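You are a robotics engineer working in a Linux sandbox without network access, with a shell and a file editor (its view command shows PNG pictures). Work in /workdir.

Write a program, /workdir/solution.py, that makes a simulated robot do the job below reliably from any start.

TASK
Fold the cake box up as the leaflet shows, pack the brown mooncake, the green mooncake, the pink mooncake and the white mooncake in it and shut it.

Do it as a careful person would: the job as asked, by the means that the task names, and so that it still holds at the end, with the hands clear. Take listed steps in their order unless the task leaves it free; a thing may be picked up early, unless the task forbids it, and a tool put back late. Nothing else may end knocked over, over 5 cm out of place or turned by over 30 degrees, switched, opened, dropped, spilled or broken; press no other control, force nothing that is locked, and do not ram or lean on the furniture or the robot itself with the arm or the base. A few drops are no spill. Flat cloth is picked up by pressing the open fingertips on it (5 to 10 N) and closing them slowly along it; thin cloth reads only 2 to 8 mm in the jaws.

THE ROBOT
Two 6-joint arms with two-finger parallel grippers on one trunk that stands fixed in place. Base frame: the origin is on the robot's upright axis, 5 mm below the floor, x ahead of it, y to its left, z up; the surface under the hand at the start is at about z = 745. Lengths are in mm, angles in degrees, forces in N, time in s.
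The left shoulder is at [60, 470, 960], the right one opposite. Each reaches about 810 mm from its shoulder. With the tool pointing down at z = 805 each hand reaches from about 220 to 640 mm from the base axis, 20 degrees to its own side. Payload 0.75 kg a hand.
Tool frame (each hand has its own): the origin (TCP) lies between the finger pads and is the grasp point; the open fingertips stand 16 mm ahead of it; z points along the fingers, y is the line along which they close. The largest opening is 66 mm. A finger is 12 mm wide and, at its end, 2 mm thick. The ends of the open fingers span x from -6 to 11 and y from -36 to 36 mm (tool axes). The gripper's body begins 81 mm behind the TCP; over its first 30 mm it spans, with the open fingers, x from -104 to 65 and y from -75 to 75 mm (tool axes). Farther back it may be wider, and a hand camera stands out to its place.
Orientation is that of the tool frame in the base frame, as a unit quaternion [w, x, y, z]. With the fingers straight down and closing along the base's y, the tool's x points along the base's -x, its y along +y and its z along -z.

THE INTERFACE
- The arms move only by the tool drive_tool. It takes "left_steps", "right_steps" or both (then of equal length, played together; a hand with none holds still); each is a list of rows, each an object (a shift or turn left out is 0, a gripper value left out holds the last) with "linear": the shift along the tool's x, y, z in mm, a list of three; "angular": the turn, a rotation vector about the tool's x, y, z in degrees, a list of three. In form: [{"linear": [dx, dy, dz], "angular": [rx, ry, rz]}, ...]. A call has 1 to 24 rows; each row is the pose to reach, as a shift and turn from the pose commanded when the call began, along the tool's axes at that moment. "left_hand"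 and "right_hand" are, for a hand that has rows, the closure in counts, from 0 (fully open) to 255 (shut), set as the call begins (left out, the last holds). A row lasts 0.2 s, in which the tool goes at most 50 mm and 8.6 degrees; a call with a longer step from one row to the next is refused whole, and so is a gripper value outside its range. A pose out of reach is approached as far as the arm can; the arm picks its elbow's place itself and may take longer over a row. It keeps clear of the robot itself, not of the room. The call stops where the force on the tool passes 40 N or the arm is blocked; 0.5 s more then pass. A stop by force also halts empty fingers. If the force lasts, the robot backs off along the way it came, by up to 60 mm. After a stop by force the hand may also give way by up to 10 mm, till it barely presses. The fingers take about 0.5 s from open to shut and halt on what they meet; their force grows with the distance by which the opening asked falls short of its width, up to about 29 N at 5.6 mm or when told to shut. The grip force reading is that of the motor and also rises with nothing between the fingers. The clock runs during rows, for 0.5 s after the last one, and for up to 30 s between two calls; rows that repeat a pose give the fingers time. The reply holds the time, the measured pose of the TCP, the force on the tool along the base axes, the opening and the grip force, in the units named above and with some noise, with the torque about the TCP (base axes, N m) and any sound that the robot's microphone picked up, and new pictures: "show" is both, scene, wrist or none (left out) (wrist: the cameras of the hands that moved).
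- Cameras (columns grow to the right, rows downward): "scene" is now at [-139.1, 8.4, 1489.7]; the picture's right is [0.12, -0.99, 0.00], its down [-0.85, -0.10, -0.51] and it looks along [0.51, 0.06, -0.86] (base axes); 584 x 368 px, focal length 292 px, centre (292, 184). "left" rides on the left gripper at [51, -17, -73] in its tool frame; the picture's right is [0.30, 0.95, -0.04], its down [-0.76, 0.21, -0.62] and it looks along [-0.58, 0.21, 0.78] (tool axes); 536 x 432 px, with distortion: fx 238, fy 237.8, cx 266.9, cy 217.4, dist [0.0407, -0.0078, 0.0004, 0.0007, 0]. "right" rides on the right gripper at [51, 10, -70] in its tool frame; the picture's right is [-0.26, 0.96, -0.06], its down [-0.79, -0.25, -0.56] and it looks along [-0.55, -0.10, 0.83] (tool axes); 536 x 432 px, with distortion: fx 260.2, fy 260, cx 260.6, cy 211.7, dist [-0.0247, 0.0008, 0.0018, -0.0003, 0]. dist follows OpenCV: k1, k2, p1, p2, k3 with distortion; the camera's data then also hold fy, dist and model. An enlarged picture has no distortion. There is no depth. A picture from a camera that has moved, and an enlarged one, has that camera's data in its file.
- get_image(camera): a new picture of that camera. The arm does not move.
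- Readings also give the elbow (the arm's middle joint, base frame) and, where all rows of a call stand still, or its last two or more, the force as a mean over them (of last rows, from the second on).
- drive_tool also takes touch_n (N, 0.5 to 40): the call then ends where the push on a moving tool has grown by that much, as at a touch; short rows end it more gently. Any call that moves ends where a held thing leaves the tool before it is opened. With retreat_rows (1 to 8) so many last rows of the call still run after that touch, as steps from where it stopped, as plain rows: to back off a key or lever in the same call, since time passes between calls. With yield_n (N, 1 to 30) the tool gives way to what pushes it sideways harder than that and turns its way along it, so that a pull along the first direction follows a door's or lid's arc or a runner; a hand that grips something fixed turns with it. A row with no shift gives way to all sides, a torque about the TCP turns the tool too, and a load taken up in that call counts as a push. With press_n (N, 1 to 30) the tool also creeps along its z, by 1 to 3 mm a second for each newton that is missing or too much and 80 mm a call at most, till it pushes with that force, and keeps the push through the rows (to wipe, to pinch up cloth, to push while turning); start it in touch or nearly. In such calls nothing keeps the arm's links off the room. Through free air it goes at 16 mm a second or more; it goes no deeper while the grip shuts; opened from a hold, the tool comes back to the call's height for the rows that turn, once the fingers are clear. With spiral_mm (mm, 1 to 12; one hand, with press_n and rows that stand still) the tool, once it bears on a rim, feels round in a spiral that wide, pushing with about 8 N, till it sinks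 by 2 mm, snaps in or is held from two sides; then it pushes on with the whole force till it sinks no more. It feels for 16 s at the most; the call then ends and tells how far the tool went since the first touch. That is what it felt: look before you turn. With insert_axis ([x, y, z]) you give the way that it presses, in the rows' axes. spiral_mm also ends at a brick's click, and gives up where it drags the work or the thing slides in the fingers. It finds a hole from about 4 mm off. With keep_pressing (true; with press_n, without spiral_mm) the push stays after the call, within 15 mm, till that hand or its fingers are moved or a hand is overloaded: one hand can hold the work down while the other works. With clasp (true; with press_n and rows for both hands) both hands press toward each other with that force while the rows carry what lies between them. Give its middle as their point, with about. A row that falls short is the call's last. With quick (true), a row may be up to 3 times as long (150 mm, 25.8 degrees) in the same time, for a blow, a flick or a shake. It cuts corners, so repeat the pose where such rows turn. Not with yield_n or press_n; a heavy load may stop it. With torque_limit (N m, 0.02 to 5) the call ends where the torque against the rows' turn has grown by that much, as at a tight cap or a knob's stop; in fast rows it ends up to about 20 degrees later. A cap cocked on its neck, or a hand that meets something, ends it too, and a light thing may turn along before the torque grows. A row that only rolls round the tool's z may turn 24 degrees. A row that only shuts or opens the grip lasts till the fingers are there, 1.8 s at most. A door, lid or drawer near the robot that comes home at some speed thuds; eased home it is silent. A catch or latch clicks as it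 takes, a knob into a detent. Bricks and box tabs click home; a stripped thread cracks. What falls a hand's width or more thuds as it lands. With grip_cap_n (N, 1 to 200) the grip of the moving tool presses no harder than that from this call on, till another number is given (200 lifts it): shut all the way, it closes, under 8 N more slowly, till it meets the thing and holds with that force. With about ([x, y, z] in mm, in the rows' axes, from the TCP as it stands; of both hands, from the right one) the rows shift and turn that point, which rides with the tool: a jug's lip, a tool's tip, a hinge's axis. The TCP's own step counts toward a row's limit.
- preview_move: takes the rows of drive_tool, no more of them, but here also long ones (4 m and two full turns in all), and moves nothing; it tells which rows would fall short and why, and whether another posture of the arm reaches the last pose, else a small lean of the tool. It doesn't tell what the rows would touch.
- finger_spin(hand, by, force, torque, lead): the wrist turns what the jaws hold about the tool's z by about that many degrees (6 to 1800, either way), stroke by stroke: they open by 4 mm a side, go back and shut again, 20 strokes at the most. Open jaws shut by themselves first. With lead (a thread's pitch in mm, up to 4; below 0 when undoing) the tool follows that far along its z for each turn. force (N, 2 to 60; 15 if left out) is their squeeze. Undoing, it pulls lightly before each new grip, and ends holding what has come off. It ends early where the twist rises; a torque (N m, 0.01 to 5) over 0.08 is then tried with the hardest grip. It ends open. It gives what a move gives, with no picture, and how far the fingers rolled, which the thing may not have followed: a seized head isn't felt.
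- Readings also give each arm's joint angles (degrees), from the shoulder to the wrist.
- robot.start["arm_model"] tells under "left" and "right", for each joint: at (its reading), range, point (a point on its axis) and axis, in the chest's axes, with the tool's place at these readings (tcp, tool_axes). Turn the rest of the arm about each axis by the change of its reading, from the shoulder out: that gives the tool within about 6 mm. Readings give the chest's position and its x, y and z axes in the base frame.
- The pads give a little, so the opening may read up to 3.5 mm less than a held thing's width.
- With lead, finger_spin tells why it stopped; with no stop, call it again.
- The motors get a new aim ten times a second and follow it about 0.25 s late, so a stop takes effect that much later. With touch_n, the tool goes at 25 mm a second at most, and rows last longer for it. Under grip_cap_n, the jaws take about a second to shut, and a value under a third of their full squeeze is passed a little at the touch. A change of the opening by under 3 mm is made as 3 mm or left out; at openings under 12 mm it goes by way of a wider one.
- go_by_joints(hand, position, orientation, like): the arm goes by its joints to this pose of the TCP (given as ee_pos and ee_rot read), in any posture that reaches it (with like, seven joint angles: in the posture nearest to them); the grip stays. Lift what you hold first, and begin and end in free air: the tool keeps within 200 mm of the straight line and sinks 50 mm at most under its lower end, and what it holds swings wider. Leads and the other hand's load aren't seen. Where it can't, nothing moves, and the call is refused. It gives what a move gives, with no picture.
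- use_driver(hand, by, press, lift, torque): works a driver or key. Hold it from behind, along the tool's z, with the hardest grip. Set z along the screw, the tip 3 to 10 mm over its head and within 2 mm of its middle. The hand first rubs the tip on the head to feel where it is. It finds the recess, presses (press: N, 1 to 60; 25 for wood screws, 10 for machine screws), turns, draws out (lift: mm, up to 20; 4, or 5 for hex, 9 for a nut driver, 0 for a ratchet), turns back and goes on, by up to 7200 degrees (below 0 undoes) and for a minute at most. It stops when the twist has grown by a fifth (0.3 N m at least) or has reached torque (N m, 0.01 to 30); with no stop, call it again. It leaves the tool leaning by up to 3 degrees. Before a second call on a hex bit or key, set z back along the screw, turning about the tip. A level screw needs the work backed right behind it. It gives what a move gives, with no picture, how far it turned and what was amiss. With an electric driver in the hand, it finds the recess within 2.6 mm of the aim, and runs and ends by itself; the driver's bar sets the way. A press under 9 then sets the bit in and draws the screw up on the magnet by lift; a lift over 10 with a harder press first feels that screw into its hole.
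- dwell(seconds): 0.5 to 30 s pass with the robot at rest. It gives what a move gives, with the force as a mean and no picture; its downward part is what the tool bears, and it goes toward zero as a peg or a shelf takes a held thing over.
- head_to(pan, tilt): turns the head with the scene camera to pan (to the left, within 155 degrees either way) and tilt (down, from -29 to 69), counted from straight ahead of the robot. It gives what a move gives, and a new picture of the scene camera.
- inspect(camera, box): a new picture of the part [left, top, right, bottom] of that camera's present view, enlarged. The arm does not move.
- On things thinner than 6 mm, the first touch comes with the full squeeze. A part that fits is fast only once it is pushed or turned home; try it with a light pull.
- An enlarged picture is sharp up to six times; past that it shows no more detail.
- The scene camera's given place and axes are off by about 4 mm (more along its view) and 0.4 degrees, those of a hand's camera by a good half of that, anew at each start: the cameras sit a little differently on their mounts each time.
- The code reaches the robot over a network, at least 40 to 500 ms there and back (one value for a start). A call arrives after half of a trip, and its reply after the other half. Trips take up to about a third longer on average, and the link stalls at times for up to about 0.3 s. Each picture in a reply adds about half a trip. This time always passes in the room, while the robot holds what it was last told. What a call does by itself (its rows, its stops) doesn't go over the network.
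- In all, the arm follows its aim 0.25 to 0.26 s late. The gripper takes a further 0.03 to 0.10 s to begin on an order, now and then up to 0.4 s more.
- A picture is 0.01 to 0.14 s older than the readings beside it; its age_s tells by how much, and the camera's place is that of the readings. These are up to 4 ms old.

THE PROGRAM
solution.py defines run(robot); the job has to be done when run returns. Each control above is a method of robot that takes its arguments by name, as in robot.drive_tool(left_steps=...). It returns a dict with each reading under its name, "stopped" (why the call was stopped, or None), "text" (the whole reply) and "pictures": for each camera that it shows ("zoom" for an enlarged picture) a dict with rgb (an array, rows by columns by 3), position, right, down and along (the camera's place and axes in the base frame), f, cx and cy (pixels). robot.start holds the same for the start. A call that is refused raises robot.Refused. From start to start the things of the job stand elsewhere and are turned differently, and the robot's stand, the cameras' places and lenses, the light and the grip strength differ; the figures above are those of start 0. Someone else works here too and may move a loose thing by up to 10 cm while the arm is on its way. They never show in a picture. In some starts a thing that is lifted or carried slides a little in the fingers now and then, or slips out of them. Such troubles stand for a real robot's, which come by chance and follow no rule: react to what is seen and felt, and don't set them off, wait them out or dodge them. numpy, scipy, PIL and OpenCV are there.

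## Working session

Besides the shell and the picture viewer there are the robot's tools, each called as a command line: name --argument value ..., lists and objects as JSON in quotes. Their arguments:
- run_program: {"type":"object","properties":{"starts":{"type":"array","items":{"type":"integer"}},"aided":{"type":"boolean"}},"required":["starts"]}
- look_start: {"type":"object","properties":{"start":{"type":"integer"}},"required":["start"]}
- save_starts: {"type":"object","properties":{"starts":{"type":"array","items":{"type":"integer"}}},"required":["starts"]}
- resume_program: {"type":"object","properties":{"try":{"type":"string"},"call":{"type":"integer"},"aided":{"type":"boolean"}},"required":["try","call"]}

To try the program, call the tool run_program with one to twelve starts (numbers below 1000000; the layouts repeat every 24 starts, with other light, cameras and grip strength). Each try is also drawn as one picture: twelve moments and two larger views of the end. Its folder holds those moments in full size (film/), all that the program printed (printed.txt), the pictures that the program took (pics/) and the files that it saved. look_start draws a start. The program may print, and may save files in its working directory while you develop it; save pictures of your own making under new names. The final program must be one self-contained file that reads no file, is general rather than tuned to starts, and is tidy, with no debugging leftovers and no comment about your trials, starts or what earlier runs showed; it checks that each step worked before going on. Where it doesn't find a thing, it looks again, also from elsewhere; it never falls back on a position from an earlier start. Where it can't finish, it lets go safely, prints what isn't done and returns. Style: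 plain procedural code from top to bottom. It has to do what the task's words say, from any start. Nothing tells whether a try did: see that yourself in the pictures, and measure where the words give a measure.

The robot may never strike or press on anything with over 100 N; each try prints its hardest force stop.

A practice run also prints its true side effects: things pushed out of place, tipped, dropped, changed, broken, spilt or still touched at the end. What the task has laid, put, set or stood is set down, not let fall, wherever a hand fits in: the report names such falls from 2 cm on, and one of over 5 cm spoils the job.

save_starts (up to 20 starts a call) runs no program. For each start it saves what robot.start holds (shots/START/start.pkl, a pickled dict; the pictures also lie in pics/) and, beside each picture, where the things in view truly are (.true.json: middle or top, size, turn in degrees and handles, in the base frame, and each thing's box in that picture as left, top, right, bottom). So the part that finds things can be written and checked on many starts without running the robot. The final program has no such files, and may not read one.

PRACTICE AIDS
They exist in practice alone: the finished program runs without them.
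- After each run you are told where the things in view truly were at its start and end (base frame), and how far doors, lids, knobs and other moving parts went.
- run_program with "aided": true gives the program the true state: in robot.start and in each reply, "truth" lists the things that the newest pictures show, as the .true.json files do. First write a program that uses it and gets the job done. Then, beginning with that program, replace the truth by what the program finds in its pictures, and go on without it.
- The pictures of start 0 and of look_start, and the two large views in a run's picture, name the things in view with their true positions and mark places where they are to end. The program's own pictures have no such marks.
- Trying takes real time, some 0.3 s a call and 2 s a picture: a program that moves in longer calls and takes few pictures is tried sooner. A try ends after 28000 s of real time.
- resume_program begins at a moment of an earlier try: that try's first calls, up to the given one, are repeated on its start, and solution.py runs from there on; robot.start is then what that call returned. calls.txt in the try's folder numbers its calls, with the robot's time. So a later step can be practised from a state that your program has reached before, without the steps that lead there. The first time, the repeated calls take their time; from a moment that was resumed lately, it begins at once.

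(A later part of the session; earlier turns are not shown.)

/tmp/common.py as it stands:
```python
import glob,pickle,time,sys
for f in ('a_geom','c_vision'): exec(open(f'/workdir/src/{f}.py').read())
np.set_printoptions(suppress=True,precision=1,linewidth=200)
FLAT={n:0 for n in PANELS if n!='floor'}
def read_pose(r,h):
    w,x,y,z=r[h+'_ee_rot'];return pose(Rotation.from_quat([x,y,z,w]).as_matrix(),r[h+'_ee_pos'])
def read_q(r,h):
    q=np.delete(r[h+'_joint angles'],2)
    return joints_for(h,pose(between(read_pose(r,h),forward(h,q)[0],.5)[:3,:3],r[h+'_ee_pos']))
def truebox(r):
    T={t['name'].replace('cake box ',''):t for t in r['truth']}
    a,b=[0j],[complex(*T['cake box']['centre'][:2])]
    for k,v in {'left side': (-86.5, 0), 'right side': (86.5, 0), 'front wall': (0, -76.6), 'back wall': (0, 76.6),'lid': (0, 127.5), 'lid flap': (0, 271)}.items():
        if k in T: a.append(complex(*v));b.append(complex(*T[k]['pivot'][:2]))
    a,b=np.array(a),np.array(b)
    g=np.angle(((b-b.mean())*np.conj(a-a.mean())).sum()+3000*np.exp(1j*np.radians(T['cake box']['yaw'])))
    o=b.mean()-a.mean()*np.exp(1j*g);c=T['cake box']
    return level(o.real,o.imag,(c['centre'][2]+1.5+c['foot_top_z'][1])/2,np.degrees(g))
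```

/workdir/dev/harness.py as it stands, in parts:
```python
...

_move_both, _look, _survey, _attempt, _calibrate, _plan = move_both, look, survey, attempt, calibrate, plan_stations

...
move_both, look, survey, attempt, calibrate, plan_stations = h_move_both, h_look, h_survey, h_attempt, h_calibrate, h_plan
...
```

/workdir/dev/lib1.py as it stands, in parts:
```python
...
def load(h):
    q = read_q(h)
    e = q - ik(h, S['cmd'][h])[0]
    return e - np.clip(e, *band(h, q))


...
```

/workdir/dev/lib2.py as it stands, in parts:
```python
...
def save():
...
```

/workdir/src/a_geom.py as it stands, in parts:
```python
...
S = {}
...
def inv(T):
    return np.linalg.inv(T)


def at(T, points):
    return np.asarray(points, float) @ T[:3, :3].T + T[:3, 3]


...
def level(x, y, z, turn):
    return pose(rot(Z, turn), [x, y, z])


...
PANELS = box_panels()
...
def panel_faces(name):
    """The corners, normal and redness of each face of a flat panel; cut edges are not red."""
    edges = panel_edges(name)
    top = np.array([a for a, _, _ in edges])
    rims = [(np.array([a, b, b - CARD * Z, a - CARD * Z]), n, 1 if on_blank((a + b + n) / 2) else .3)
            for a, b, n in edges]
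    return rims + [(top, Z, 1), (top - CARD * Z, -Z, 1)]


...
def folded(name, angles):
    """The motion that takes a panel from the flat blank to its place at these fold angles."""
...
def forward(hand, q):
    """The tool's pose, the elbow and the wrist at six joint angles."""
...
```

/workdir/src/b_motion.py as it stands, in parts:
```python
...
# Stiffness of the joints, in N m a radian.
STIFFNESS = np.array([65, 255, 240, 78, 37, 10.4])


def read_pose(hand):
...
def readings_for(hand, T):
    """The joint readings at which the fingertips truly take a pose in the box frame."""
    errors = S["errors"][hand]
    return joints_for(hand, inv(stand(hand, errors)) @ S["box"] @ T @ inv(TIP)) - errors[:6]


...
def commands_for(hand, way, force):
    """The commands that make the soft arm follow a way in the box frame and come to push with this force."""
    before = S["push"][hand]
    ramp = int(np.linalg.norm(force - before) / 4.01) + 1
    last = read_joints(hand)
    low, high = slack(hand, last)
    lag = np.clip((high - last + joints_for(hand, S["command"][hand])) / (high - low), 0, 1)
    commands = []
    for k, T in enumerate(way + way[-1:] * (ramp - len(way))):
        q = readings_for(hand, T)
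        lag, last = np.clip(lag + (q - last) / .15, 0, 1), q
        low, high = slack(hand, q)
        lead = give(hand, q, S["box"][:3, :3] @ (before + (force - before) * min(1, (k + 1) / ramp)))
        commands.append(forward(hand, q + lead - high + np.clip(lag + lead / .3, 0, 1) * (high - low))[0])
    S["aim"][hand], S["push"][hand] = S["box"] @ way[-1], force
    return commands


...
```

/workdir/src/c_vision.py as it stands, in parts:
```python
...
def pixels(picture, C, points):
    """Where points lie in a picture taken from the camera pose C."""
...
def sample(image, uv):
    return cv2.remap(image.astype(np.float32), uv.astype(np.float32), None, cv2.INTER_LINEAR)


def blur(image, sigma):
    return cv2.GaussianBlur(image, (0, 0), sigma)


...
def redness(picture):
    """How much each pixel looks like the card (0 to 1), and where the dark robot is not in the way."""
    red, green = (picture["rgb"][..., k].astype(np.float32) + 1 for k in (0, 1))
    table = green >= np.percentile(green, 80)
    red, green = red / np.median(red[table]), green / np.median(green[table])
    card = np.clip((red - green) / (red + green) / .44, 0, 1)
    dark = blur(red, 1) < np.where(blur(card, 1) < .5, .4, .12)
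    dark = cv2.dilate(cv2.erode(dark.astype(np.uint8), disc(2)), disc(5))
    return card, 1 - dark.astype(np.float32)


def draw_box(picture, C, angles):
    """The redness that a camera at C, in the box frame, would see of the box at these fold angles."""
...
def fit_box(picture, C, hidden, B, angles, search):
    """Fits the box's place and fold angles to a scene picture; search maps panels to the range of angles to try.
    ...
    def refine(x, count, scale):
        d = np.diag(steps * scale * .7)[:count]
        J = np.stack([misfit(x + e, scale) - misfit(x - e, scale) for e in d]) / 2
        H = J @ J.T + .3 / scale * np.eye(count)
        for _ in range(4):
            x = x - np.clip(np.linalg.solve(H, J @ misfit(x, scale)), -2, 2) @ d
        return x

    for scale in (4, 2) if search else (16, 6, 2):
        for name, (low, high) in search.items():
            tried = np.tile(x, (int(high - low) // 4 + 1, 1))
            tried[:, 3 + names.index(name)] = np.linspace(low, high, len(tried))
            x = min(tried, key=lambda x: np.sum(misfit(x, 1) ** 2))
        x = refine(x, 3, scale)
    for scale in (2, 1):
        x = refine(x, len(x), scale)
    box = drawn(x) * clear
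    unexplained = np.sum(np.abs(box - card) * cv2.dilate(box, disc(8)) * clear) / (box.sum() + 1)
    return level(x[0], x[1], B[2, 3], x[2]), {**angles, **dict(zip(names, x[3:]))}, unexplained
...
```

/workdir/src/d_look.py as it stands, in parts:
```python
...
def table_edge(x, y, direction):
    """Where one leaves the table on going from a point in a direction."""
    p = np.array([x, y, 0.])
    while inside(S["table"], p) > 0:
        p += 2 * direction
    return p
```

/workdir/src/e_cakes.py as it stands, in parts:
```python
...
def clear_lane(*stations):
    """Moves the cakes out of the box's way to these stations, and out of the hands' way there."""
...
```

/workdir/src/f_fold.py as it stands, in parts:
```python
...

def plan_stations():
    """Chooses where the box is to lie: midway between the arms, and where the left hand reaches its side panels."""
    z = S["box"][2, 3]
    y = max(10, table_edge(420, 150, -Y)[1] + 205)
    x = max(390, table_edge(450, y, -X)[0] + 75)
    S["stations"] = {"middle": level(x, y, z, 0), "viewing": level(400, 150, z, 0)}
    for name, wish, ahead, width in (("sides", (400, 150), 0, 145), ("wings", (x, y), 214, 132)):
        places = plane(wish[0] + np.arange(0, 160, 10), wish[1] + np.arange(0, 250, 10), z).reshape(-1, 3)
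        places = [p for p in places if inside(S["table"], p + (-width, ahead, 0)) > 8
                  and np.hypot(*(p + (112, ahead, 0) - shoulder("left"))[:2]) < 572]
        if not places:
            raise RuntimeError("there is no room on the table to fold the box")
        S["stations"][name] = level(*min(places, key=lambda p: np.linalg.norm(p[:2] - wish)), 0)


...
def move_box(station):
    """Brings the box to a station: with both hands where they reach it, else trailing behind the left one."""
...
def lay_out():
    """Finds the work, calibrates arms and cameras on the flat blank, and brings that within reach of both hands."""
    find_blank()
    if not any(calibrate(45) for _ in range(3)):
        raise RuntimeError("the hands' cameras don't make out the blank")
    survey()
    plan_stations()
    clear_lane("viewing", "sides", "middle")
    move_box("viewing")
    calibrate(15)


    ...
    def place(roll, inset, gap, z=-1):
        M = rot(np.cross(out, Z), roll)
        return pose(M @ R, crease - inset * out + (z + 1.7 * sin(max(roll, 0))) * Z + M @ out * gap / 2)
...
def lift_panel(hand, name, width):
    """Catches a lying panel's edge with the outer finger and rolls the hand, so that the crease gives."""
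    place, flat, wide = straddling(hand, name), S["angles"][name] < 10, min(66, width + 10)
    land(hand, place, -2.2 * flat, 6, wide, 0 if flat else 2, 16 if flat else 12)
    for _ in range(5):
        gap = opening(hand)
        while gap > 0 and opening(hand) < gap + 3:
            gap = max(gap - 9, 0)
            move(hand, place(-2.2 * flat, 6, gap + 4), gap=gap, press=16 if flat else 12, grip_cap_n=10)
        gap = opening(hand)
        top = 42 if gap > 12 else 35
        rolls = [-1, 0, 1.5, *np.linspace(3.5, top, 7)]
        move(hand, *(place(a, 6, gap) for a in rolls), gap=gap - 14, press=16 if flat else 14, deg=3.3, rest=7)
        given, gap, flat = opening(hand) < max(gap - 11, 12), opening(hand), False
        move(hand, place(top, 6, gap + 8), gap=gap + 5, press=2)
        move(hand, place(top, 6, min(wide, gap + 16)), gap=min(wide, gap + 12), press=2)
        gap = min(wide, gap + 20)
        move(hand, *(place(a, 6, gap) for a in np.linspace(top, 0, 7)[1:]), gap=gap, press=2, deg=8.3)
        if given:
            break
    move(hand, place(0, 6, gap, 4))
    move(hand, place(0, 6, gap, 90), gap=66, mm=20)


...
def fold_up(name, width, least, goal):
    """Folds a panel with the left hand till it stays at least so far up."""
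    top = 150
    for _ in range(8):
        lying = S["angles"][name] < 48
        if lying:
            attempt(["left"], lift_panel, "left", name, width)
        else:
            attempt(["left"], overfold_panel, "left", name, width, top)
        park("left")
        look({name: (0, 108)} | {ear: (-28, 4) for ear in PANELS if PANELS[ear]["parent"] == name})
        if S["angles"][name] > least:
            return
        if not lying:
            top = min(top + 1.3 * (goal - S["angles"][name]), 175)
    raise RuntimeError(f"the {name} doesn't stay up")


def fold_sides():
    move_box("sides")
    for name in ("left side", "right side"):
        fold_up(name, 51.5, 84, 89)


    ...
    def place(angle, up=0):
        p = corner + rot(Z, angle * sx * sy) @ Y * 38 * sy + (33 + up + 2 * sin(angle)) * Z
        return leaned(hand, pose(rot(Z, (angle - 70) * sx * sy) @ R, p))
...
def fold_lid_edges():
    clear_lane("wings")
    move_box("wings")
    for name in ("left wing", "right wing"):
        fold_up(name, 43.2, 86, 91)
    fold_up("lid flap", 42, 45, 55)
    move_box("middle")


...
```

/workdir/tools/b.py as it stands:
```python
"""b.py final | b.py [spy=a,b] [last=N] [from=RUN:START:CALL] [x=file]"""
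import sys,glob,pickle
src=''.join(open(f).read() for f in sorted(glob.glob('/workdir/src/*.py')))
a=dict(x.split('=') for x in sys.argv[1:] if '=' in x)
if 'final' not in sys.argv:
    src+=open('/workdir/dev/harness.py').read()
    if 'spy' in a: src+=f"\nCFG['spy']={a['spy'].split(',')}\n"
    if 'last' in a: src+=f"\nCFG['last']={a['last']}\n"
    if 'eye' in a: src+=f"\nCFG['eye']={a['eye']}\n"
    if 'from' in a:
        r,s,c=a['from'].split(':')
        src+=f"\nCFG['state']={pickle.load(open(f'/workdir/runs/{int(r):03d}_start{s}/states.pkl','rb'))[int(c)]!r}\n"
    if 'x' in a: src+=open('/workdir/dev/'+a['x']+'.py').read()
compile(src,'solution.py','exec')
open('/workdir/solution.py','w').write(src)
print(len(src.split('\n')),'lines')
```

run_program --starts '[13,14]' --aided true

```text
start 13: the program ran to its end; ended at 805 s after 422 calls; force stops 0; side effects: cake box front is still touched; picture: runs/053_start13/film.png
truly, at the start (base frame, mm): cake box middle [433.0, 76.0, 742.0], turned 20.0 degrees; brown mooncake middle [263.0, -230.0, 755.0], turned 6.0 degrees; cake box inside top [433.0, 77.0, 744.0], turned 20.0 degrees; green mooncake middle [437.0, -328.0, 755.0], turned -60.0 degrees; pink mooncake middle [557.0, -183.0, 755.0], turned 54.0 degrees; white mooncake middle [360.0, -149.0, 755.0], turned 117.0 degrees; cake box left side middle [328.0, 37.0, 742.0], turned to -0.0 degrees (shut 90.0, open 0.0); cake box left back ear middle [293.0, 133.0, 742.0], turned to 0.0 degrees (shut 90.0, open 0.0); cake box left front ear middle [363.0, -59.0, 742.0], turned to -0.0 degrees (shut 90.0, open 0.0); cake box back wall middle [398.0, 172.0, 742.0], turned to -0.0 degrees (shut 90.0, open 0.0); cake box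 left lid wing middle [269.0, 231.0, 742.0], turned to 0.0 degrees (shut 90.0, open 0.0); cake box front wall middle [468.0, -21.0, 742.0], turned to -0.0 degrees (shut 90.0, open 0.0); cake box wall top middle [478.0, -48.0, 742.0], turned to -0.0 degrees (shut 90.0, open 0.0); cake box lid middle [365.0, 263.0, 742.0], turned to 0.0 degrees (shut 90.0, open 0.0); cake box inner wall middle [488.0, -74.0, 742.0], turned to -0.0 degrees (shut 90.0, open 0.0); cake box right side middle [539.0, 114.0, 742.0], turned to -0.0 degrees (shut 90.0, open 0.0)
truly, at the end (base frame, mm): cake box middle [397.0, 18.0, 742.0], turned -1.0 degrees; brown mooncake middle [645.0, -449.0, 755.0], turned -101.0 degrees; cake box inside top [397.0, 20.0, 744.0], turned -1.0 degrees; green mooncake middle [579.0, -369.0, 755.0], turned -109.0 degrees; pink mooncake middle [563.0, -272.0, 755.0], turned 46.0 degrees; white mooncake middle [579.0, -192.0, 755.0], turned 89.0 degrees; cake box inner wall middle [394.0, -138.0, 754.0], turned to 26.0 degrees (shut 90.0, open 0.0); cake box wall top middle [395.0, -113.0, 742.0], turned to 1.8 degrees (shut 90.0, open 0.0); cake box front wall middle [395.0, -84.0, 742.0], turned to -0.1 degrees (shut 90.0, open 0.0); cake box right front ear middle [458.0, -59.0, 773.0], turned to 83.5 degrees (shut 90.0, open 0.0); cake box left front ear middle [335.0, -57.0, 771.0], turned to 83.7 degrees (shut 90.0, open 0.0); cake box right side middle [488.0, 17.0, 767.0], turned to 79.6 degrees (shut 90.0, open 0.0); cake box left side middle [307.0, 20.0, 768.0], turned to 83.9 degrees (shut 90.0, open 0.0); cake box right back ear middle [461.0, 93.0, 772.0], turned to 84.6 degrees (shut 90.0, open 0.0); cake box left back ear middle [337.0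, 95.0, 771.0], turned to 84.1 degrees (shut 90.0, open 0.0); cake box back wall middle [398.0, 121.0, 742.0], turned to 0.0 degrees (shut 90.0, open 0.0)
truly, parts that move: cake box left side turns from 90 (shut) to 0 (open) degrees: -0 at the start, -0 to 149.4 on the way, 83.9 at the end; cake box left back ear turns from 90 (shut) to 0 (open) degrees: 0 at the start, -31.3 to 148.3 on the way, 84.1 at the end; cake box left front ear turns from 90 (shut) to 0 (open) degrees: -0 at the start, -30.8 to 147.9 on the way, 83.7 at the end; cake box back wall turns from 90 (shut) to 0 (open) degrees: -0 at the start, -2.8 to 0.1 on the way, 0 at the end; cake box left lid wing turns from 90 (shut) to 0 (open) degrees: 0 at the start, 0 to 0 on the way, 0 at the end; cake box front wall turns from 90 (shut) to 0 (open) degrees: -0 at the start, -0.5 to 0.6 on the way, -0.1 at the end; cake box wall top turns from 90 (shut) to 0 (open) degrees: -0 at the start, -0.1 to 9.9 on the way, 1.8 at the end; cake box lid turns from 90 (shut) to 0 (open) degrees: 0 at the start, 0 to 2.1 on the way, -0 at the end
FAILED 422 RuntimeError('a pose was out of reach')

start 14: the program ran to its end; ended at 571 s after 318 calls; force stops 0; side effects: none; picture: runs/053_start14/film.png
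truly, at the start (base frame, mm): cake box middle [425.0, 167.0, 751.0], turned 21.0 degrees; brown mooncake middle [301.0, -47.0, 762.0], turned -23.0 degrees; cake box inside top [425.0, 169.0, 752.0], turned 21.0 degrees; green mooncake middle [405.0, -322.0, 762.0], turned 106.0 degrees; pink mooncake middle [591.0, -75.0, 762.0], turned -75.0 degrees; white mooncake middle [378.0, -120.0, 762.0], turned 135.0 degrees; cake box left side middle [321.0, 126.0, 751.0], turned to -0.0 degrees (shut 90.0, open 0.0); cake box left back ear middle [284.0, 221.0, 751.0], turned to 0.0 degrees (shut 90.0, open 0.0); cake box back wall middle [388.0, 262.0, 751.0], turned to -0.0 degrees (shut 90.0, open 0.0); cake box left front ear middle [358.0, 31.0, 751.0], turned to -0.0 degrees (shut 90.0, open 0.0); cake box front wall middle [462.0, 72.0, 751.0], turned to -0.0 degrees (shut 90.0, open 0.0); cake box left lid wing middle [257.0, 319.0, 751.0], turned to 0.0 degrees (shut 90.0, open 0.0); cake box wall top middle [473.0, 45.0, 751.0], turned to -0.0 degrees (shut 90.0, open 0.0); cake box lid middle [353.0, 353.0, 751.0], turned to 0.0 degrees (shut 90.0, open 0.0); cake box inner wall middle [483.0, 18.0, 751.0], turned to -0.0 degrees (shut 90.0, open 0.0); cake box right side middle [530.0, 208.0, 751.0], turned to -0.0 degrees (shut 90.0, open 0.0)
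truly, at the end (base frame, mm): cake box middle [454.0, 131.0, 751.0], turned 1.0 degrees; brown mooncake middle [623.0, -288.0, 762.0], turned -25.0 degrees; cake box inside top [454.0, 133.0, 752.0], turned 1.0 degrees; green mooncake middle [542.0, -322.0, 762.0], turned 151.0 degrees; pink mooncake middle [591.0, -75.0, 762.0], turned -75.0 degrees; white mooncake middle [559.0, -226.0, 762.0], turned 143.0 degrees; cake box lid flap middle [446.0, 423.0, 751.0], turned to 0.0 degrees (shut 90.0, open 0.0); cake box left lid wing middle [347.0, 331.0, 751.0], turned to 0.1 degrees (shut 90.0, open 0.0); cake box lid middle [449.0, 331.0, 751.0], turned to -0.0 degrees (shut 90.0, open 0.0); cake box left back ear middle [357.0, 230.0, 776.0], turned to -13.7 degrees (shut 90.0, open 0.0); cake box right lid wing middle [550.0, 336.0, 751.0], turned to 0.1 degrees (shut 90.0, open 0.0); cake box back wall middle [451.0, 234.0, 751.0], turned to -0.0 degrees (shut 90.0, open 0.0)
truly, parts that move: cake box left side turns from 90 (shut) to 0 (open) degrees: -0 at the start, -0 to 150.3 on the way, 87.8 at the end; cake box left back ear turns from 90 (shut) to 0 (open) degrees: 0 at the start, -34.6 to 0.1 on the way, -13.7 at the end; cake box back wall turns from 90 (shut) to 0 (open) degrees: -0 at the start, -0 to 0.1 on the way, -0 at the end; cake box left front ear turns from 90 (shut) to 0 (open) degrees: -0 at the start, -34.2 to 0.2 on the way, -13.5 at the end; cake box front wall turns from 90 (shut) to 0 (open) degrees: -0 at the start, -0 to 0.1 on the way, 0.1 at the end; cake box left lid wing turns from 90 (shut) to 0 (open) degrees: 0 at the start, 0 to 0.1 on the way, 0.1 at the end; cake box wall top turns from 90 (shut) to 0 (open) degrees: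 -0 at the start, -0 to -0 on the way, -0 at the end; cake box lid turns from 90 (shut) to 0 (open) degrees: 0 at the start, 0 to 0 on the way, -0 at the end
FAILED 318 RuntimeError("the left side doesn't stay up")
```

```bash
cd /workdir; for s in 13 14; do echo == $s; grep -v '^[0-9]* \. ' runs/053_start$s/report.txt | cut -c1-190; done
```

```text
== 13
4 L calibrate:674 t5 at 432,74,20 m0.09  | box 2,1,-3 y-0 t0
28 L calibrate:686 t81 at 432,75,20 m0.08  | box 2,1,-3 y-0 t0
28 C True [10, 10, 2] 0.5,0.3,-0.2,-1.9,0.5,0.5 0.5,0.1,-0.1,-1.4,-0.3,-4.9 z 744.0 743.5
29 L survey:751 t81 at 436,75,20 m0.07  | box -3,2,-2 y-0 t0
31 S green 441,-328(4,0) brown 266,-230(3,0) white 363,-149(3,0) pink 562,-184(5,-1)
31 P middle 390,10 viewing 400,150 sides 400,150 wings 390,10
32 L survey:751 t81 at 436,75,20 m0.07  | box -3,2,-2 y-0 t0
34 S green 441,-328(4,0) brown 266,-230(3,0) white 363,-149(3,0) pink 562,-184(5,-1)
46 L survey:751 t111 at 436,75,20 m0.07  | box -3,2,-2 y-0 t0
48 S green 441,-328(4,0) brown 266,-230(3,0) white 363,-149(3,0) pink 568,-273(5,-1)
60 L survey:751 t133 at 436,75,20 m0.07  | box -3,2,-2 y-0 t0
62 S green 584,-371(5,-2) brown 266,-230(3,0) white 363,-149(3,0) pink 568,-273(5,-1)
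74 L survey:751 t154 at 436,75,20 m0.08  | box -3,2,-2 y-0 t0
76 S green 584,-371(5,-2) brown 266,-230(3,0) pink 568,-273(5,-1) white 584,-192(5,0)
88 L survey:751 t179 at 436,75,20 m0.08  | box -3,2,-2 y-0 t0
90 S green 584,-371(5,-2) brown 650,-451(5,-2) pink 568,-273(5,-1) white 584,-192(5,0)
107 L move_box:987 t209 at 410,138,4 m0.07  | box -3,0,-2 y0 t0
124 L move_box:987 t237 at 406,145,2 m0.07  | box -3,1,-2 y0 t0
125 L calibrate:674 t237 at 406,145,2 m0.07  | box -3,1,-2 y0 t0
149 L calibrate:686 t300 at 406,145,2 m0.07  | box -3,1,-2 y0 t0
149 C True [20, 20, 4] 0.5,0.1,-0.1,-1.8,0.5,0.4 0.6,0.2,-0.2,-1.4,-0.3,-4.8 z 743.5 743.5
149 == step 1 t300 real 284
168 !! lift_panel:1036 stopped in row 16 (left hand): the held thing left the tool; the commanded pose is now the measured one
169 !! lift_panel:1036 stopped in row 5 (left hand): the held thing left the tool; the commanded pose is now the measured one
179 L fold_up:1074 t360 at 408,142,1 m0.07 LS52 LF1 LB-0 | box -2,-0,-1 y1 t0
201 L fold_up:1074 t394 at 411,141,1 m0.07 LS81 LF-3 LB-3 | box -3,-0,-1 y-0 t0
221 L fold_up:1074 t426 at 416,139,2 m0.07 LS87 LF-12 LB-11 | box -2,1,-1 y-0 t0
227 !! lift_panel:1036 stopped in row 19 (left hand): the held thing left the tool; the commanded pose is now the measured one
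237 L fold_up:1074 t455 at 409,141,2 m0.07 LS87 RS12 LF-12 RF-1 LB-12 RB-1 | box -3,0,-1 y-0 t0
249 !! lift_panel:1032 stopped in row 1 (left hand): the held thing left the tool; the commanded pose is now the measured one
259 !! lift_panel:1036 stopped in row 15 (left hand): the held thing left the tool; the commanded pose is now the measured one
269 L fold_up:1074 t512 at 406,145,3 m0.07 LS86 RS28 LF-12 RF-2 LB-12 RB-2 | box -3,-0,-1 y0 t0
289 L fold_up:1074 t546 at 404,144,3 m0.06 LS86 RS68 LF-12 RF-0 LB-12 RB-0 | box -3,-0,-1 y0 t0
310 L fold_up:1074 t580 at 401,145,3 m0.06 LS86 RS83 LF-12 RF-0 LB-11 RB-1 | box -3,-0,-1 y-1 t0
330 L fold_up:1074 t611 at 392,148,2 m0.06 LS86 RS86 LF-12 RF-2 LB-12 RB-2 | box -3,0,-1 y-1 t0
330 == step 2 t611 real 655
332 L survey:751 t613 at 392,148,2 m0.06 LS86 RS86 LF-12 RF-2 LB-12 RB-3 | box -3,-0,-1 y-1 t0
334 S green 584,-371(5,-2) brown 651,-452(6,-3) pink 568,-273(5,-1) white 584,-192(5,0)
344 L move_box:987 t632 at 401,20,0 m0.06 LS86 RS85 LF-12 RF-2 LB-12 RB-2 | box -4,0,-1 y-0 t0
354 L move_box:987 t649 at 398,15,-0 m0.06 LS86 RS85 LF-12 RF-2 LB-12 RB-1 | box -3,-0,-1 y0 t0
368 L fold_ears:1117 t682 at 398,15,-0 m0.06 LS83 RS85 LF84 RF-1 LB-12 RB-1 | box -3,-0,-0 y0 t0
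378 L fold_ears:1117 t708 at 398,15,-0 m0.06 LS83 RS82 LF84 RF84 LB-12 RB-2 | box -3,-0,-0 y0 t0
394 L fold_ears:1117 t747 at 396,19,1 m0.06 LS83 RS82 LF85 RF84 LB84 RB-1 | box -3,0,-1 y0 t0
404 L fold_ears:1117 t773 at 399,19,-0 m0.07 LS84 RS81 LF85 RF84 LB84 RB85 | box -3,-0,-1 y0 t0
406 == step 3 t779 real 862
407 L survey:751 t779 at 397,16,-1 m0.06 LS83 RS81 LF85 RF84 LB85 RB85 | box -3,0,-1 y-0 t0
409 S green 584,-371(5,-2) brown 651,-452(6,-3) pink 568,-273(5,-1) white 584,-192(5,0)
421 !! lift_panel:1036  right hand out of reach, approached as far as the arm can: row 18 (row 18: joint 2 at its end (1 is at the shoulder); short by 3.0 mm and 1.0 degrees)
421 !! attempt failed lift_panel a pose was out of reach
422 !! let_go:389  right hand out of reach, approached as far as the arm can: row 1 (row 1: joint 2 at its end (1 is at the shoulder); short by 4.0 mm and 1.0 degrees)
422 !! FAILED a pose was out of reach
== 14
4 L calibrate:674 t6 at 437,165,22 m0.06  | box -10,6,6 y-1 t0
29 L calibrate:686 t78 at 437,165,22 m0.05  | box -10,6,6 y-1 t0
29 C True [10, 10, 2] 0.3,-0.3,-0.2,-2.2,1.1,-0.2 0.5,0.1,0.0,-0.7,-2.6,1.7 z 752.2 752.5
30 L survey:751 t78 at 430,169,22 m0.05  | box -6,0,-1 y-1 t0
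32 S green 411,-319(6,3) brown 307,-44(6,3) pink 598,-72(7,3) white 383,-117(5,3)
32 P middle 390,10 viewing 400,150 sides 400,150 wings 390,10
33 L survey:751 t78 at 430,169,22 m0.05  | box -6,0,-1 y-1 t0
35 S green 411,-319(6,3) brown 307,-44(6,3) pink 598,-72(7,3) white 383,-117(5,3)
47 L survey:751 t108 at 430,169,22 m0.05  | box -6,0,-1 y-1 t0
49 S green 549,-319(7,3) brown 307,-44(6,3) pink 598,-72(7,3) white 383,-117(5,3)
61 L survey:751 t130 at 430,169,22 m0.05  | box -6,0,-1 y-1 t0
63 S green 549,-319(7,3) brown 307,-44(6,3) pink 598,-72(7,3) white 566,-222(7,4)
75 L survey:751 t153 at 430,169,22 m0.05  | box -6,-0,-1 y-1 t0
77 S green 549,-319(7,3) brown 631,-285(8,3) pink 598,-72(7,3) white 566,-222(7,4)
94 L move_box:987 t182 at 414,148,4 m0.05  | box -6,-2,-1 y-0 t0
111 L move_box:987 t209 at 408,148,2 m0.05  | box -5,-2,-1 y-0 t0
112 L calibrate:674 t209 at 408,148,2 m0.05  | box -5,-2,-1 y-0 t0
137 L calibrate:686 t273 at 408,148,2 m0.05  | box -5,-2,-1 y-0 t0
137 C True [20, 20, 4] 0.4,-0.3,-0.3,-2.2,1.2,-0.1 0.5,0.1,0.1,-0.8,-2.7,1.7 z 752.0 752.5
137 == step 1 t273 real 261
156 !! lift_panel:1036 stopped in row 10 (left hand): the held thing left the tool; the commanded pose is now the measured one
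166 L fold_up:1074 t332 at 410,146,2 m0.05 LS54 LF1 LB0 | box -5,-1,-1 y-1 t0
188 L fold_up:1074 t365 at 416,144,2 m0.05 LS80 LF0 LB0 | box -5,-2,-1 y-1 t0
208 L fold_up:1074 t398 at 423,143,2 m0.06 LS56 LF-6 LB-9(-14) | box -5,-2,-1 y0 t0
230 L fold_up:1074 t432 at 428,142,2 m0.06 LS57 LF-16 LB-5(-13) | box -4,-2,-1 y0 t0
252 L fold_up:1074 t467 at 435,139,1 m0.07 LS56 LF-17 LB-15 | box -4,-2,-1 y-0 t0
274 L fold_up:1074 t501 at 441,137,1 m0.07 LS57 LF-18 LB-7(-13) | box -5,-2,-1 y-0 t0
296 L fold_up:1074 t536 at 449,135,2 m0.07 LS56 LF-20 LB-21(-14) | box -4,-2,-1 y0 t0
318 L fold_up:1074 t571 at 458,133,2 m0.07 LS55 LF-21 LB-20(-14) | box -4,-2,-1 y-1 t0
318 !! FAILED the left side doesn't stay up
```

```bash
cd /workdir && awk '($1>=150 && $1<=180)|| ($1>=222 && $1<=290)' runs/053_start13/report.txt | cut -c1-100 | sed 's/lift_panel/lp/' ; cat > tools/lk.py <<'E'
"""lk.py RUN START n1 n2 ...: overlay of looks"""
import sys,pickle,glob
for f in ('a_geom','c_vision'): exec(open(f'/workdir/src/{f}.py').read())
from PIL import Image
L=pickle.load(open(f'/workdir/runs/{int(sys.argv[1]):03d}_start{sys.argv[2]}/looks.pkl','rb'))
ims=[]
for l in L:
    if str(l['n']) in sys.argv[3:]:
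        pic=l['pic'];card,clear=redness(pic);clear[np.unpackbits(l['hidden']).reshape(card.shape)>0]=0
        d=draw_box(pic,inv(l['box'])@l['C'],l['angles'])
        ims.append(np.hstack([pic['rgb'],np.uint8(255*np.dstack([card,d,.6*(1-clear)]))]))
Image.fromarray(np.vstack(ims)).save('/tmp/a.png')
E
python3 tools/lk.py 53 14 208
```

```text
151 . land:1019 | l -111.5,1.8,2.6 e -0.2,1.8,-1.2 g62/0 F 0,-1,-0
152 . land:1020 | l -111.0,1.4,-1.0 e 0.2,1.4,1.2 g62/0 F -0,0,2
153 . land:1021 | l -110.8,1.1,-1.2 e 0.4,1.1,1.0 g62/0 F 0,0,16
154 . lp:1032 | l -108.6,1.3,-1.0 e 0.4,1.3,1.1 g57/9 F 1,-1,13
155 . lp:1036 | l -101.4,1.3,18.2 e 0.1,1.3,-0.9 g51/8 F -0,0,12
156 . lp:1038 | l -102.6,0.7,20.0 e -0.3,0.7,0.3 g55/0 F -0,0,1
157 . lp:1039 | l -103.6,0.3,22.0 e -0.2,0.3,1.3 g60/0 F -1,1,2
158 . lp:1041 | l -112.1,-0.7,0.6 e -0.9,-0.7,1.6 g61/0 F -1,2,6
159 . lp:1032 | l -109.5,-1.4,0.2 e -0.9,-1.4,1.2 g53/0 F -1,-0,12
160 . lp:1032 | l -107.6,-1.2,0.2 e -3.5,-1.2,1.2 g47/9 F -1,-1,13
161 . lp:1036 | l -100.5,-0.8,16.1 e -2.4,-0.8,0.2 g44/9 F 0,-2,11
162 . lp:1038 | l -101.6,-1.0,17.2 e -1.6,-1.0,-0.5 g48/0 F -0,-1,1
163 . lp:1039 | l -103.4,-1.0,20.3 e -0.4,-1.0,-0.1 g55/0 F 0,-0,4
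164 . lp:1041 | l -113.1,-2.2,0.8 e -1.9,-2.2,1.8 g61/0 F -1,1,6
165 . lp:1032 | l -110.5,-1.7,0.2 e -1.9,-1.7,1.2 g52/0 F -1,-1,11
166 . lp:1032 | l -106.3,-1.7,0.5 e -2.2,-1.7,1.5 g43/0 F -1,-1,13
167 . lp:1032 | l -105.7,-1.4,0.5 e -6.1,-1.4,1.5 g41/8 F -2,-1,13
168 !! lp:1036 stopped in row 16 (left hand): the held thing left the tool; the commanded po
169 !! lp:1036 stopped in row 5 (left hand): the held thing left the tool; the commanded pos
170 . lp:1036 | l -93.1,-1.2,9.5 e 2.4,-1.2,-4.3 g25/0 F 2,-2,10
171 . lp:1038 | l -94.5,-1.1,11.3 e -1.8,-1.1,0.1 g29/0 F 1,-1,3
172 . lp:1039 | l -96.2,-1.5,13.7 e -0.4,-1.5,-0.2 g36/0 F 1,-1,4
173 . lp:1041 | l -104.8,-2.3,0.5 e -1.8,-2.3,1.5 g44/0 F -1,1,7
174 . lp:1044 | l -102.7,-0.8,1.3 e 0.3,-0.8,-2.7 g45/0 F 0,-0,-1
179 L fold_up:1074 t360 at 408,142,1 m0.07 LS52 LF1 LB-0 | box -2,-0,-1 y1 t0
223 . land:1019 | l 109.4,-0.1,2.0 e -1.8,-0.1,-1.8 g62/0 F -1,0,1
224 . land:1020 | l 109.5,-0.3,-0.8 e -1.7,-0.3,1.4 g62/1 F -2,1,4
225 . land:1021 | l 110.0,-0.5,-1.1 e -1.2,-0.5,1.1 g63/2 F -0,-0,15
226 . lp:1032 | l 108.3,-0.4,-1.1 e -1.0,-0.4,1.0 g58/9 F -1,1,19
227 !! lp:1036 stopped in row 19 (left hand): the held thing left the tool; the commanded po
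228 . lp:1036 | l 101.8,-0.8,15.3 e -0.3,-0.8,-4.3 g42/0 F 2,-2,14
229 . lp:1038 | l 102.2,-0.6,16.7 e 3.2,-0.6,-0.0 g45/0 F 2,-1,2
230 . lp:1039 | l 101.6,-0.2,19.0 e -0.3,-0.2,-0.4 g52/0 F 1,-0,2
231 . lp:1041 | l 110.9,0.5,1.1 e -0.4,0.5,2.1 g62/0 F 1,-1,0
232 . lp:1044 | l 110.6,0.7,1.1 e -0.6,0.7,-2.9 g62/0 F 0,-0,-0
237 L fold_up:1074 t455 at 409,141,2 m0.07 LS87 RS12 LF-12 RF-1 LB-12 RB-1 | box -3,0,-1 y-0 t0
239 . land:1019 | l 110.4,-0.6,4.0 e -0.9,-0.6,-1.0 g62/0 F -0,0,1
240 . land:1020 | l 110.9,-0.7,0.7 e -0.3,-0.7,1.7 g62/1 F -0,0,2
241 . land:1021 | l 110.7,-0.7,0.6 e -0.6,-0.7,1.6 g62/0 F -0,0,13
242 . lp:1032 | l 107.6,-0.4,0.3 e -1.4,-0.4,1.3 g55/6 F -1,1,14
243 . lp:1032 | l 107.5,-0.5,0.7 e 3.0,-0.5,1.7 g55/9 F 1,-0,13
244 . lp:1036 | l 102.9,-0.7,17.4 e 1.9,-0.7,-1.1 g46/9 F 4,-2,8
245 . lp:1038 | l 102.6,-0.3,18.7 e 2.0,-0.3,0.5 g50/0 F 2,-1,0
246 . lp:1039 | l 103.4,-0.6,21.1 e 0.0,-0.6,0.4 g57/0 F 0,-0,-0
247 . lp:1041 | l 110.9,0.9,0.5 e -0.4,0.9,1.5 g62/0 F -0,0,3
248 . lp:1032 | l 108.0,-1.4,0.0 e -0.8,-1.4,1.0 g52/1 F -1,1,15
249 !! lp:1032 stopped in row 1 (left hand): the held thing left the tool; the commanded pos
250 . lp:1032 | l 107.0,-2.5,1.4 e 2.7,-2.5,2.4 g44/1 F -0,0,15
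251 . lp:1032 | l 106.8,-2.5,1.8 e 7.0,-2.5,2.8 g44/9 F 1,-0,16
252 . lp:1036 | l 99.2,-2.8,17.4 e 2.5,-2.8,2.6 g44/9 F 2,-1,12
253 . lp:1038 | l 99.8,-3.0,18.3 e 0.1,-3.0,0.9 g49/0 F 1,-1,3
254 . lp:1039 | l 102.1,-2.9,20.0 e -0.6,-2.9,-0.1 g55/0 F -0,-0,2
255 . lp:1041 | l 112.4,-3.3,0.8 e 1.1,-3.3,1.8 g62/0 F 1,-1,1
256 . lp:1032 | l 109.0,-3.3,0.3 e 0.2,-3.3,1.3 g53/0 F -0,-0,14
257 . lp:1032 | l 105.4,-3.5,0.3 e 1.1,-3.5,1.3 g45/0 F -1,0,17
258 . lp:1032 | l 103.8,-3.4,0.6 e 4.0,-3.4,1.6 g42/8 F 1,-0,15
259 !! lp:1036 stopped in row 15 (left hand): the held thing left the tool; the commanded po
260 . lp:1036 | l 94.5,-3.0,10.4 e -1.7,-3.0,-3.8 g26/0 F 3,-2,10
261 . lp:1038 | l 95.1,-2.4,12.4 e 1.8,-2.4,0.7 g31/0 F 1,-0,1
262 . lp:1039 | l 96.4,-1.9,14.8 e 0.1,-1.9,0.4 g38/0 F 2,-1,1
263 . lp:1041 | l 104.2,-1.0,0.8 e 0.5,-1.0,1.8 g47/0 F 1,-1,2
264 . lp:1044 | l 103.8,0.7,2.1 e 0.0,0.7,-1.9 g47/0 F -0,0,0
269 L fold_up:1074 t512 at 406,145,3 m0.07 LS86 RS28 LF-12 RF-2 LB-12 RB-2 | box -3,-0,-1 y0 t0
271 . land:1019 | l 112.0,-0.2,3.5 e 0.7,-0.2,-1.5 g62/0 F -0,0,3
272 . land:1020 | l 111.6,0.0,0.8 e 0.4,0.0,1.8 g62/1 F -0,0,2
273 . land:1021 | l 111.5,0.1,0.5 e 0.3,0.1,1.5 g62/0 F -0,0,12
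274 . lp:1032 | l 108.2,0.2,0.3 e -0.8,0.2,1.3 g55/1 F -1,1,13
275 . lp:1032 | l 102.7,0.2,0.2 e -1.8,0.2,1.2 g44/0 F -0,0,11
276 . lp:1032 | l 99.2,-0.0,0.5 e -0.8,-0.0,1.5 g36/2 F -1,1,15
277 . lp:1032 | l 94.6,-0.1,0.4 e -0.9,-0.1,1.4 g26/2 F -2,1,16
278 . lp:1032 | l 90.4,-0.1,0.4 e -0.6,-0.1,1.4 g18/2 F -1,0,13
279 . lp:1032 | l 86.0,-0.0,0.5 e -0.5,-0.0,1.5 g9/3 F -2,2,17
280 . lp:1032 | l 85.8,-0.1,0.6 e 3.3,-0.1,1.6 g5/10 F -0,1,15
281 . lp:1036 | l 84.6,-0.4,2.0 e 2.0,-0.4,0.6 g2/8 F 2,-1,13
282 . lp:1038 | l 85.2,-0.3,4.0 e 0.5,-0.3,1.0 g7/0 F -0,0,1
283 . lp:1039 | l 87.6,-0.4,5.6 e -0.4,-0.4,0.4 g14/0 F -0,0,0
284 . lp:1041 | l 92.7,-0.6,0.8 e 1.0,-0.6,1.8 g22/0 F 1,-1,2
285 . lp:1044 | l 91.9,-0.3,4.7 e 0.3,-0.3,0.7 g23/0 F -0,0,-0
289 L fold_up:1074 t546 at 404,144,3 m0.06 LS86 RS68 LF-12 RF-0 LB-12 RB-0 | box -3,-0,-1 y0 t0
```

View /tmp/a.png

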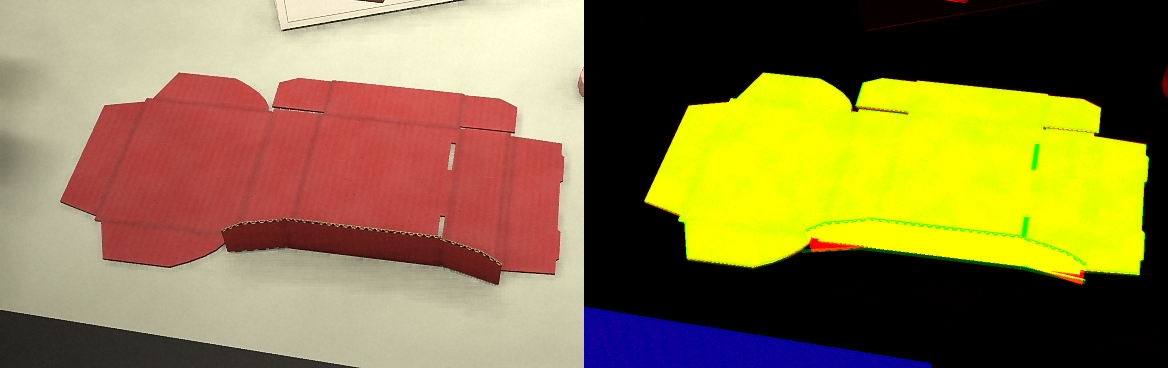

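```bash
cd /workdir && cat > /tmp/u3.py <<'E'
exec(open('/tmp/common.py').read())
from PIL import Image
ims=[]
for s,n in ((14,208),(13,221),(13,404)):
    l=[l for l in pickle.load(open(f'/workdir/runs/053_start{s}/looks.pkl','rb')) if l['n']==n][0]
    pic=l['pic'];a=dict(l['angles']);a.update({k:v['now'] for k,v in l['truth'].items() if k in a})
    if s==14:a['left side']=87.8
    rgb=pic['rgb'].astype(np.float32)+1
    t=rgb[...,1]>=np.percentile(rgb[...,1],80);rgb/=np.median(rgb[t],0)
    r=(rgb[...,0]-rgb[...,1])/(rgb[...,0]+rgb[...,1])
    uv=pixels(pic,inv(l['box'])@l['C'],at(folded('left side',a),[(-138,y,-1.5) for y in range(-60,60)]))
    line=uv[:,None]+np.arange(-7,8)[:,None]*np.array([0,1.])
    np.set_printoptions(precision=2)
    print(sample(r,line).mean(0));print(sample(rgb[...,1],line).mean(0));print(sample(rgb[...,0],line).mean(0))
    c=uv.mean(0).astype(int);ims.append(cv2.resize(pic['rgb'][c[1]-40:c[1]+40,c[0]-90:c[0]+90],None,fx=4,fy=4,interpolation=cv2.INTER_NEAREST))
Image.fromarray(np.vstack(ims)).save('/tmp/a.png')
E
python3 /tmp/u3.py
```

```text
[0.44 0.43 0.43 0.43 0.42 0.34 0.22 0.34 0.37 0.41 0.51 0.52 0.53 0.53 0.54]
[0.3  0.3  0.3  0.3  0.3  0.36 0.49 0.3  0.25 0.19 0.14 0.14 0.13 0.13 0.13]
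[0.76 0.76 0.76 0.75 0.73 0.71 0.73 0.46 0.43 0.43 0.42 0.43 0.43 0.43 0.43]
[0.42 0.42 0.42 0.42 0.42 0.37 0.25 0.18 0.22 0.31 0.42 0.5  0.52 0.53 0.53]
[0.35 0.35 0.34 0.34 0.34 0.38 0.5  0.51 0.39 0.31 0.21 0.16 0.16 0.15 0.15]
[0.86 0.85 0.85 0.84 0.83 0.81 0.83 0.73 0.57 0.53 0.49 0.48 0.49 0.49 0.49]
[0.42 0.42 0.42 0.42 0.42 0.37 0.25 0.17 0.19 0.27 0.38 0.5  0.52 0.53 0.53]
[0.33 0.32 0.32 0.32 0.31 0.34 0.47 0.53 0.4  0.34 0.21 0.14 0.14 0.14 0.14]
[0.8  0.79 0.79 0.78 0.76 0.75 0.78 0.74 0.56 0.52 0.45 0.43 0.44 0.44 0.44]
```

View /tmp/a.png

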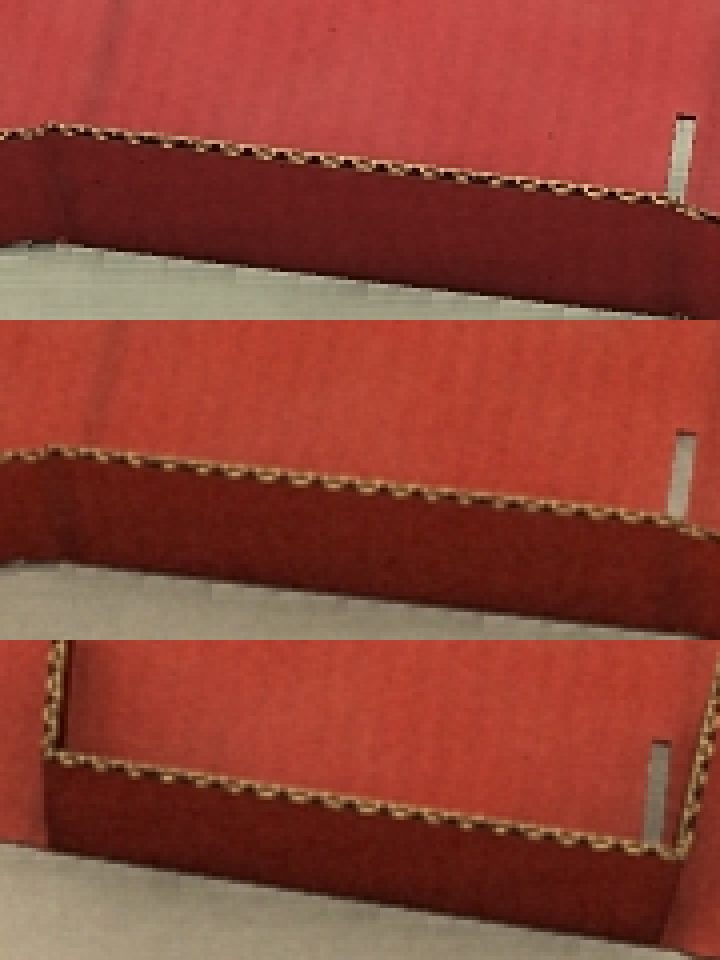

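```bash
cd /workdir && python3 - <<'E'
import pickle,glob
s=pickle.load(open(sorted(glob.glob('shots/*/start.pkl'))[0],'rb'))
m=s['arm_model']['right']
print({k:(v if k!='joints' else [j['range'] for j in v]) for k,v in m.items()} if isinstance(m,dict) else m)
E
grep -h "out of reach" runs/0[0-4]*/printed.txt | sed -E 's/.*\((row[^)]*)/\1/' | cut -c1-120 | sed -E 's/[0-9]+(\.[0-9]+)?/N/g' | sort | uniq -c | sort -rn | head
```

```text
{'at': [51.63, 15.29, 0.0, 72.89, 0.11, 93.11, 51.33], 'range': [[-175.0, 175.0], [-104.0, 70.0], [0.0, 0.0], [2.0, 178.0], [-175.0, 175.0], [-105.0, 126.0], [-175.0, 175.0]], 'point': [[60.0, -470.0, -48.1], [60.0, -470.0, 0.0], [60.0, -470.0, 0.0], [144.7, -362.9, 273.7], [268.8, -206.2, 280.1], [330.9, -127.9, 283.3], [329.3, -129.6, 178.5]], 'axis': [[0.0, 0.0, 1.0], [-0.784, 0.6207, 0.0], [0.0, 0.0, 0.0], [-0.784, 0.6207, 0.0], [0.6204, 0.7836, 0.0319], [-0.7841, 0.6207, 0.0019], [-0.0153, -0.0163, -0.9998]], 'slides': [False, False, False, False, False, False, False], 'tcp': [327.9, -131.1, 83.6], 'tool_axes': [[-0.9999, -0.0045, 0.0146], [-0.0047, 0.9999, -0.0163], [-0.0145, -0.0163, -0.9998]]}
      4 row N: joint N at its end (N is at the shoulder); short by N mm and N degrees)
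      2 row N: the arm would meet the other arm; short by N mm and N degrees)
```

```bash
cd /workdir && cat > tools/ed.py <<'E'
import glob
def sub(a,b,count=1):
    hits=[(f,open(f).read()) for f in sorted(glob.glob('/workdir/src/*.py'))+['/workdir/dev/harness.py']]
    n=sum(s.count(a) for f,s in hits)
    assert n==count or (count is None and n), (n,a)
    for f,s in hits:
        if a in s: open(f,'w').write(s.replace(a,b))
def fn(name,text):
    import re
    for f in sorted(glob.glob('/workdir/src/*.py')):
        s=open(f).read()
        m=re.search(r'^def %s\(.*?(?=\n\n\n|\n?\Z)'%name,s,re.S|re.M)
        if m:
            if text: s=s[:m.start()]+text.strip('\n')+s[m.end():]
            else: s=s[:m.start()-3]+s[m.end():]
            open(f,'w').write(s);return
    assert 0,name
E
python3 - <<'E'
import sys;sys.path.insert(0,'tools');from ed import *
sub('''    red, green = (picture["rgb"][..., k].astype(np.float32) + 1 for k in (0, 1))''','''    red, green = (blur(picture["rgb"][..., k].astype(np.float32) + 1, .7) for k in (0, 1))''')
sub('else .3)','else .55)')
sub('''STIFFNESS = np.array([65, 255, 240, 78, 37, 10.4])
''','''STIFFNESS = np.array([65, 255, 240, 78, 37, 10.4])
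JOINT_RANGE = [-174, -100, 8, -174, -104, -174], [174, 69.5, 175, 174, 125, 174]
''')
sub('''        commands.append(forward(hand, q + lead - high + np.clip(lag + lead / .3, 0, 1) * (high - low))[0])
''','''        q = q + lead - high + np.clip(lag + lead / .3, 0, 1) * (high - low)
        commands.append(forward(hand, np.clip(q, *JOINT_RANGE))[0])
''')
fn('plan_stations','''
def plan_stations():
    """Chooses where the box is to lie: handy for the left hand, and midway between the arms."""
    x = max(385, *(table_edge(450, y, -X)[0] + 105 for y in (0, 300)))
    y = max(-20, table_edge(x, 150, -Y)[1] + 180)
    z = S["box"][2, 3]
    S["stations"] = {"left": level(max(x, 400), 160, z, 0), "middle": level(x, y, z, 0)}
''')
sub('''    clear_lane("viewing", "sides", "middle")
    move_box("viewing")''','''    clear_lane("left", "middle")
    move_box("left")''')
sub('''    move_box("sides")
''','')
sub('''    clear_lane("wings")
    move_box("wings")
''','')
sub('''        top = 42 if gap > 12 else 35
''','''        top = max([25] + [a for a in range(26, 43 if gap > 12 else 36) if readings_for(hand, place(a, 6, gap))[1] < 67.5])
''')
sub('''        look({name: (0, 108)} | {ear: (-28, 4) for ear in PANELS if PANELS[ear]["parent"] == name})''',
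'''        ears = {ear: (-4, 4) if lying else (-20, 4) for ear in PANELS if PANELS[ear]["parent"] == name}
        look({name: (0, 80) if lying else (S["angles"][name] - 4, 104)} | ears)''')
sub('''    for scale in (4, 2) if search else (16, 6, 2):
        for name, (low, high) in search.items():
            tried = np.tile(x, (int(high - low) // 4 + 1, 1))''','''    for scale in (4, 3, 2) if search else (16, 6, 2):
        for name, (low, high) in search.items():
            tried = np.tile(x, (int(high - low) // (scale + 1) + 2, 1))''')
E
cat > /tmp/u4.py <<'E'
exec(open('/tmp/common.py').read())
for s in (14,13):
    for l in pickle.load(open(f'/workdir/runs/053_start{s}/looks.pkl','rb')):
        if not l['search']: continue
        B,a=l['before'];a.update({k:np.mean(v) for k,v in l['search'].items()})
        t=time.time()
        B2,a2,m=fit_box(l['pic'],l['C'],np.unpackbits(l['hidden']).reshape(368,584),B,a,l['search'])
        T=l['truth']
        print(s,l['n'],'%.1fs %.2f'%(time.time()-t,m),' '.join(f"{k} {a2[k]:.0f}({T[k]['now']:.0f}{'' if T[k]['n']==l['n'] else '?'})" for k in l['search']))
E
python3 /tmp/u4.py; python3 tools/b.py spy=roll_front,tuck_lid,bend_back_wall
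```

```text
14 166 1.5s 0.05 left side 52(54?) left front ear -1(0?) left back ear 3(0)
14 188 1.3s 0.05 left side 79(80?) left front ear 0(0?) left back ear 1(0)
14 208 1.4s 0.05 left side 88(88?) left front ear -14(-14?) left back ear -14(-14)
14 230 1.4s 0.05 left side 87(88?) left front ear -13(-13?) left back ear -13(-13)
14 252 1.4s 0.05 left side 88(88?) left front ear -13(-13?) left back ear -13(-13)
14 274 1.2s 0.05 left side 88(88?) left front ear -13(-13?) left back ear -13(-13)
14 296 1.4s 0.06 left side 87(88?) left front ear -13(-14?) left back ear -14(-14)
14 318 1.5s 0.06 left side 88(88?) left front ear -13(-14?) left back ear -14(-14)
13 179 1.5s 0.07 left side 53(51?) left front ear 1(0?) left back ear -0(0)
13 201 1.5s 0.07 left side 81(82?) left front ear -3(-4?) left back ear -3(-4)
13 221 1.4s 0.07 left side 87(88?) left front ear -11(-12?) left back ear -12(-12)
13 237 1.5s 0.07 right side 11(14?) right front ear 0(0?) right back ear -1(0)
13 269 1.3s 0.07 right side 28(48?) right front ear -2(0?) right back ear -1(0)
13 289 1.4s 0.06 right side 70(66?) right front ear -1(0?) right back ear -1(0)
13 310 1.4s 0.06 right side 85(82?) right front ear -1(0?) right back ear -1(0)
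13 330 1.4s 0.06 right side 88(84?) right front ear -2(-1?) right back ear -2(-1)
13 368 1.1s 0.06 left front ear 84(84)
13 378 1.1s 0.06 right front ear 84(84)
13 394 1.2s 0.06 left back ear 85(84)
13 404 1.1s 0.06 right back ear 86(85)
1501 lines
```

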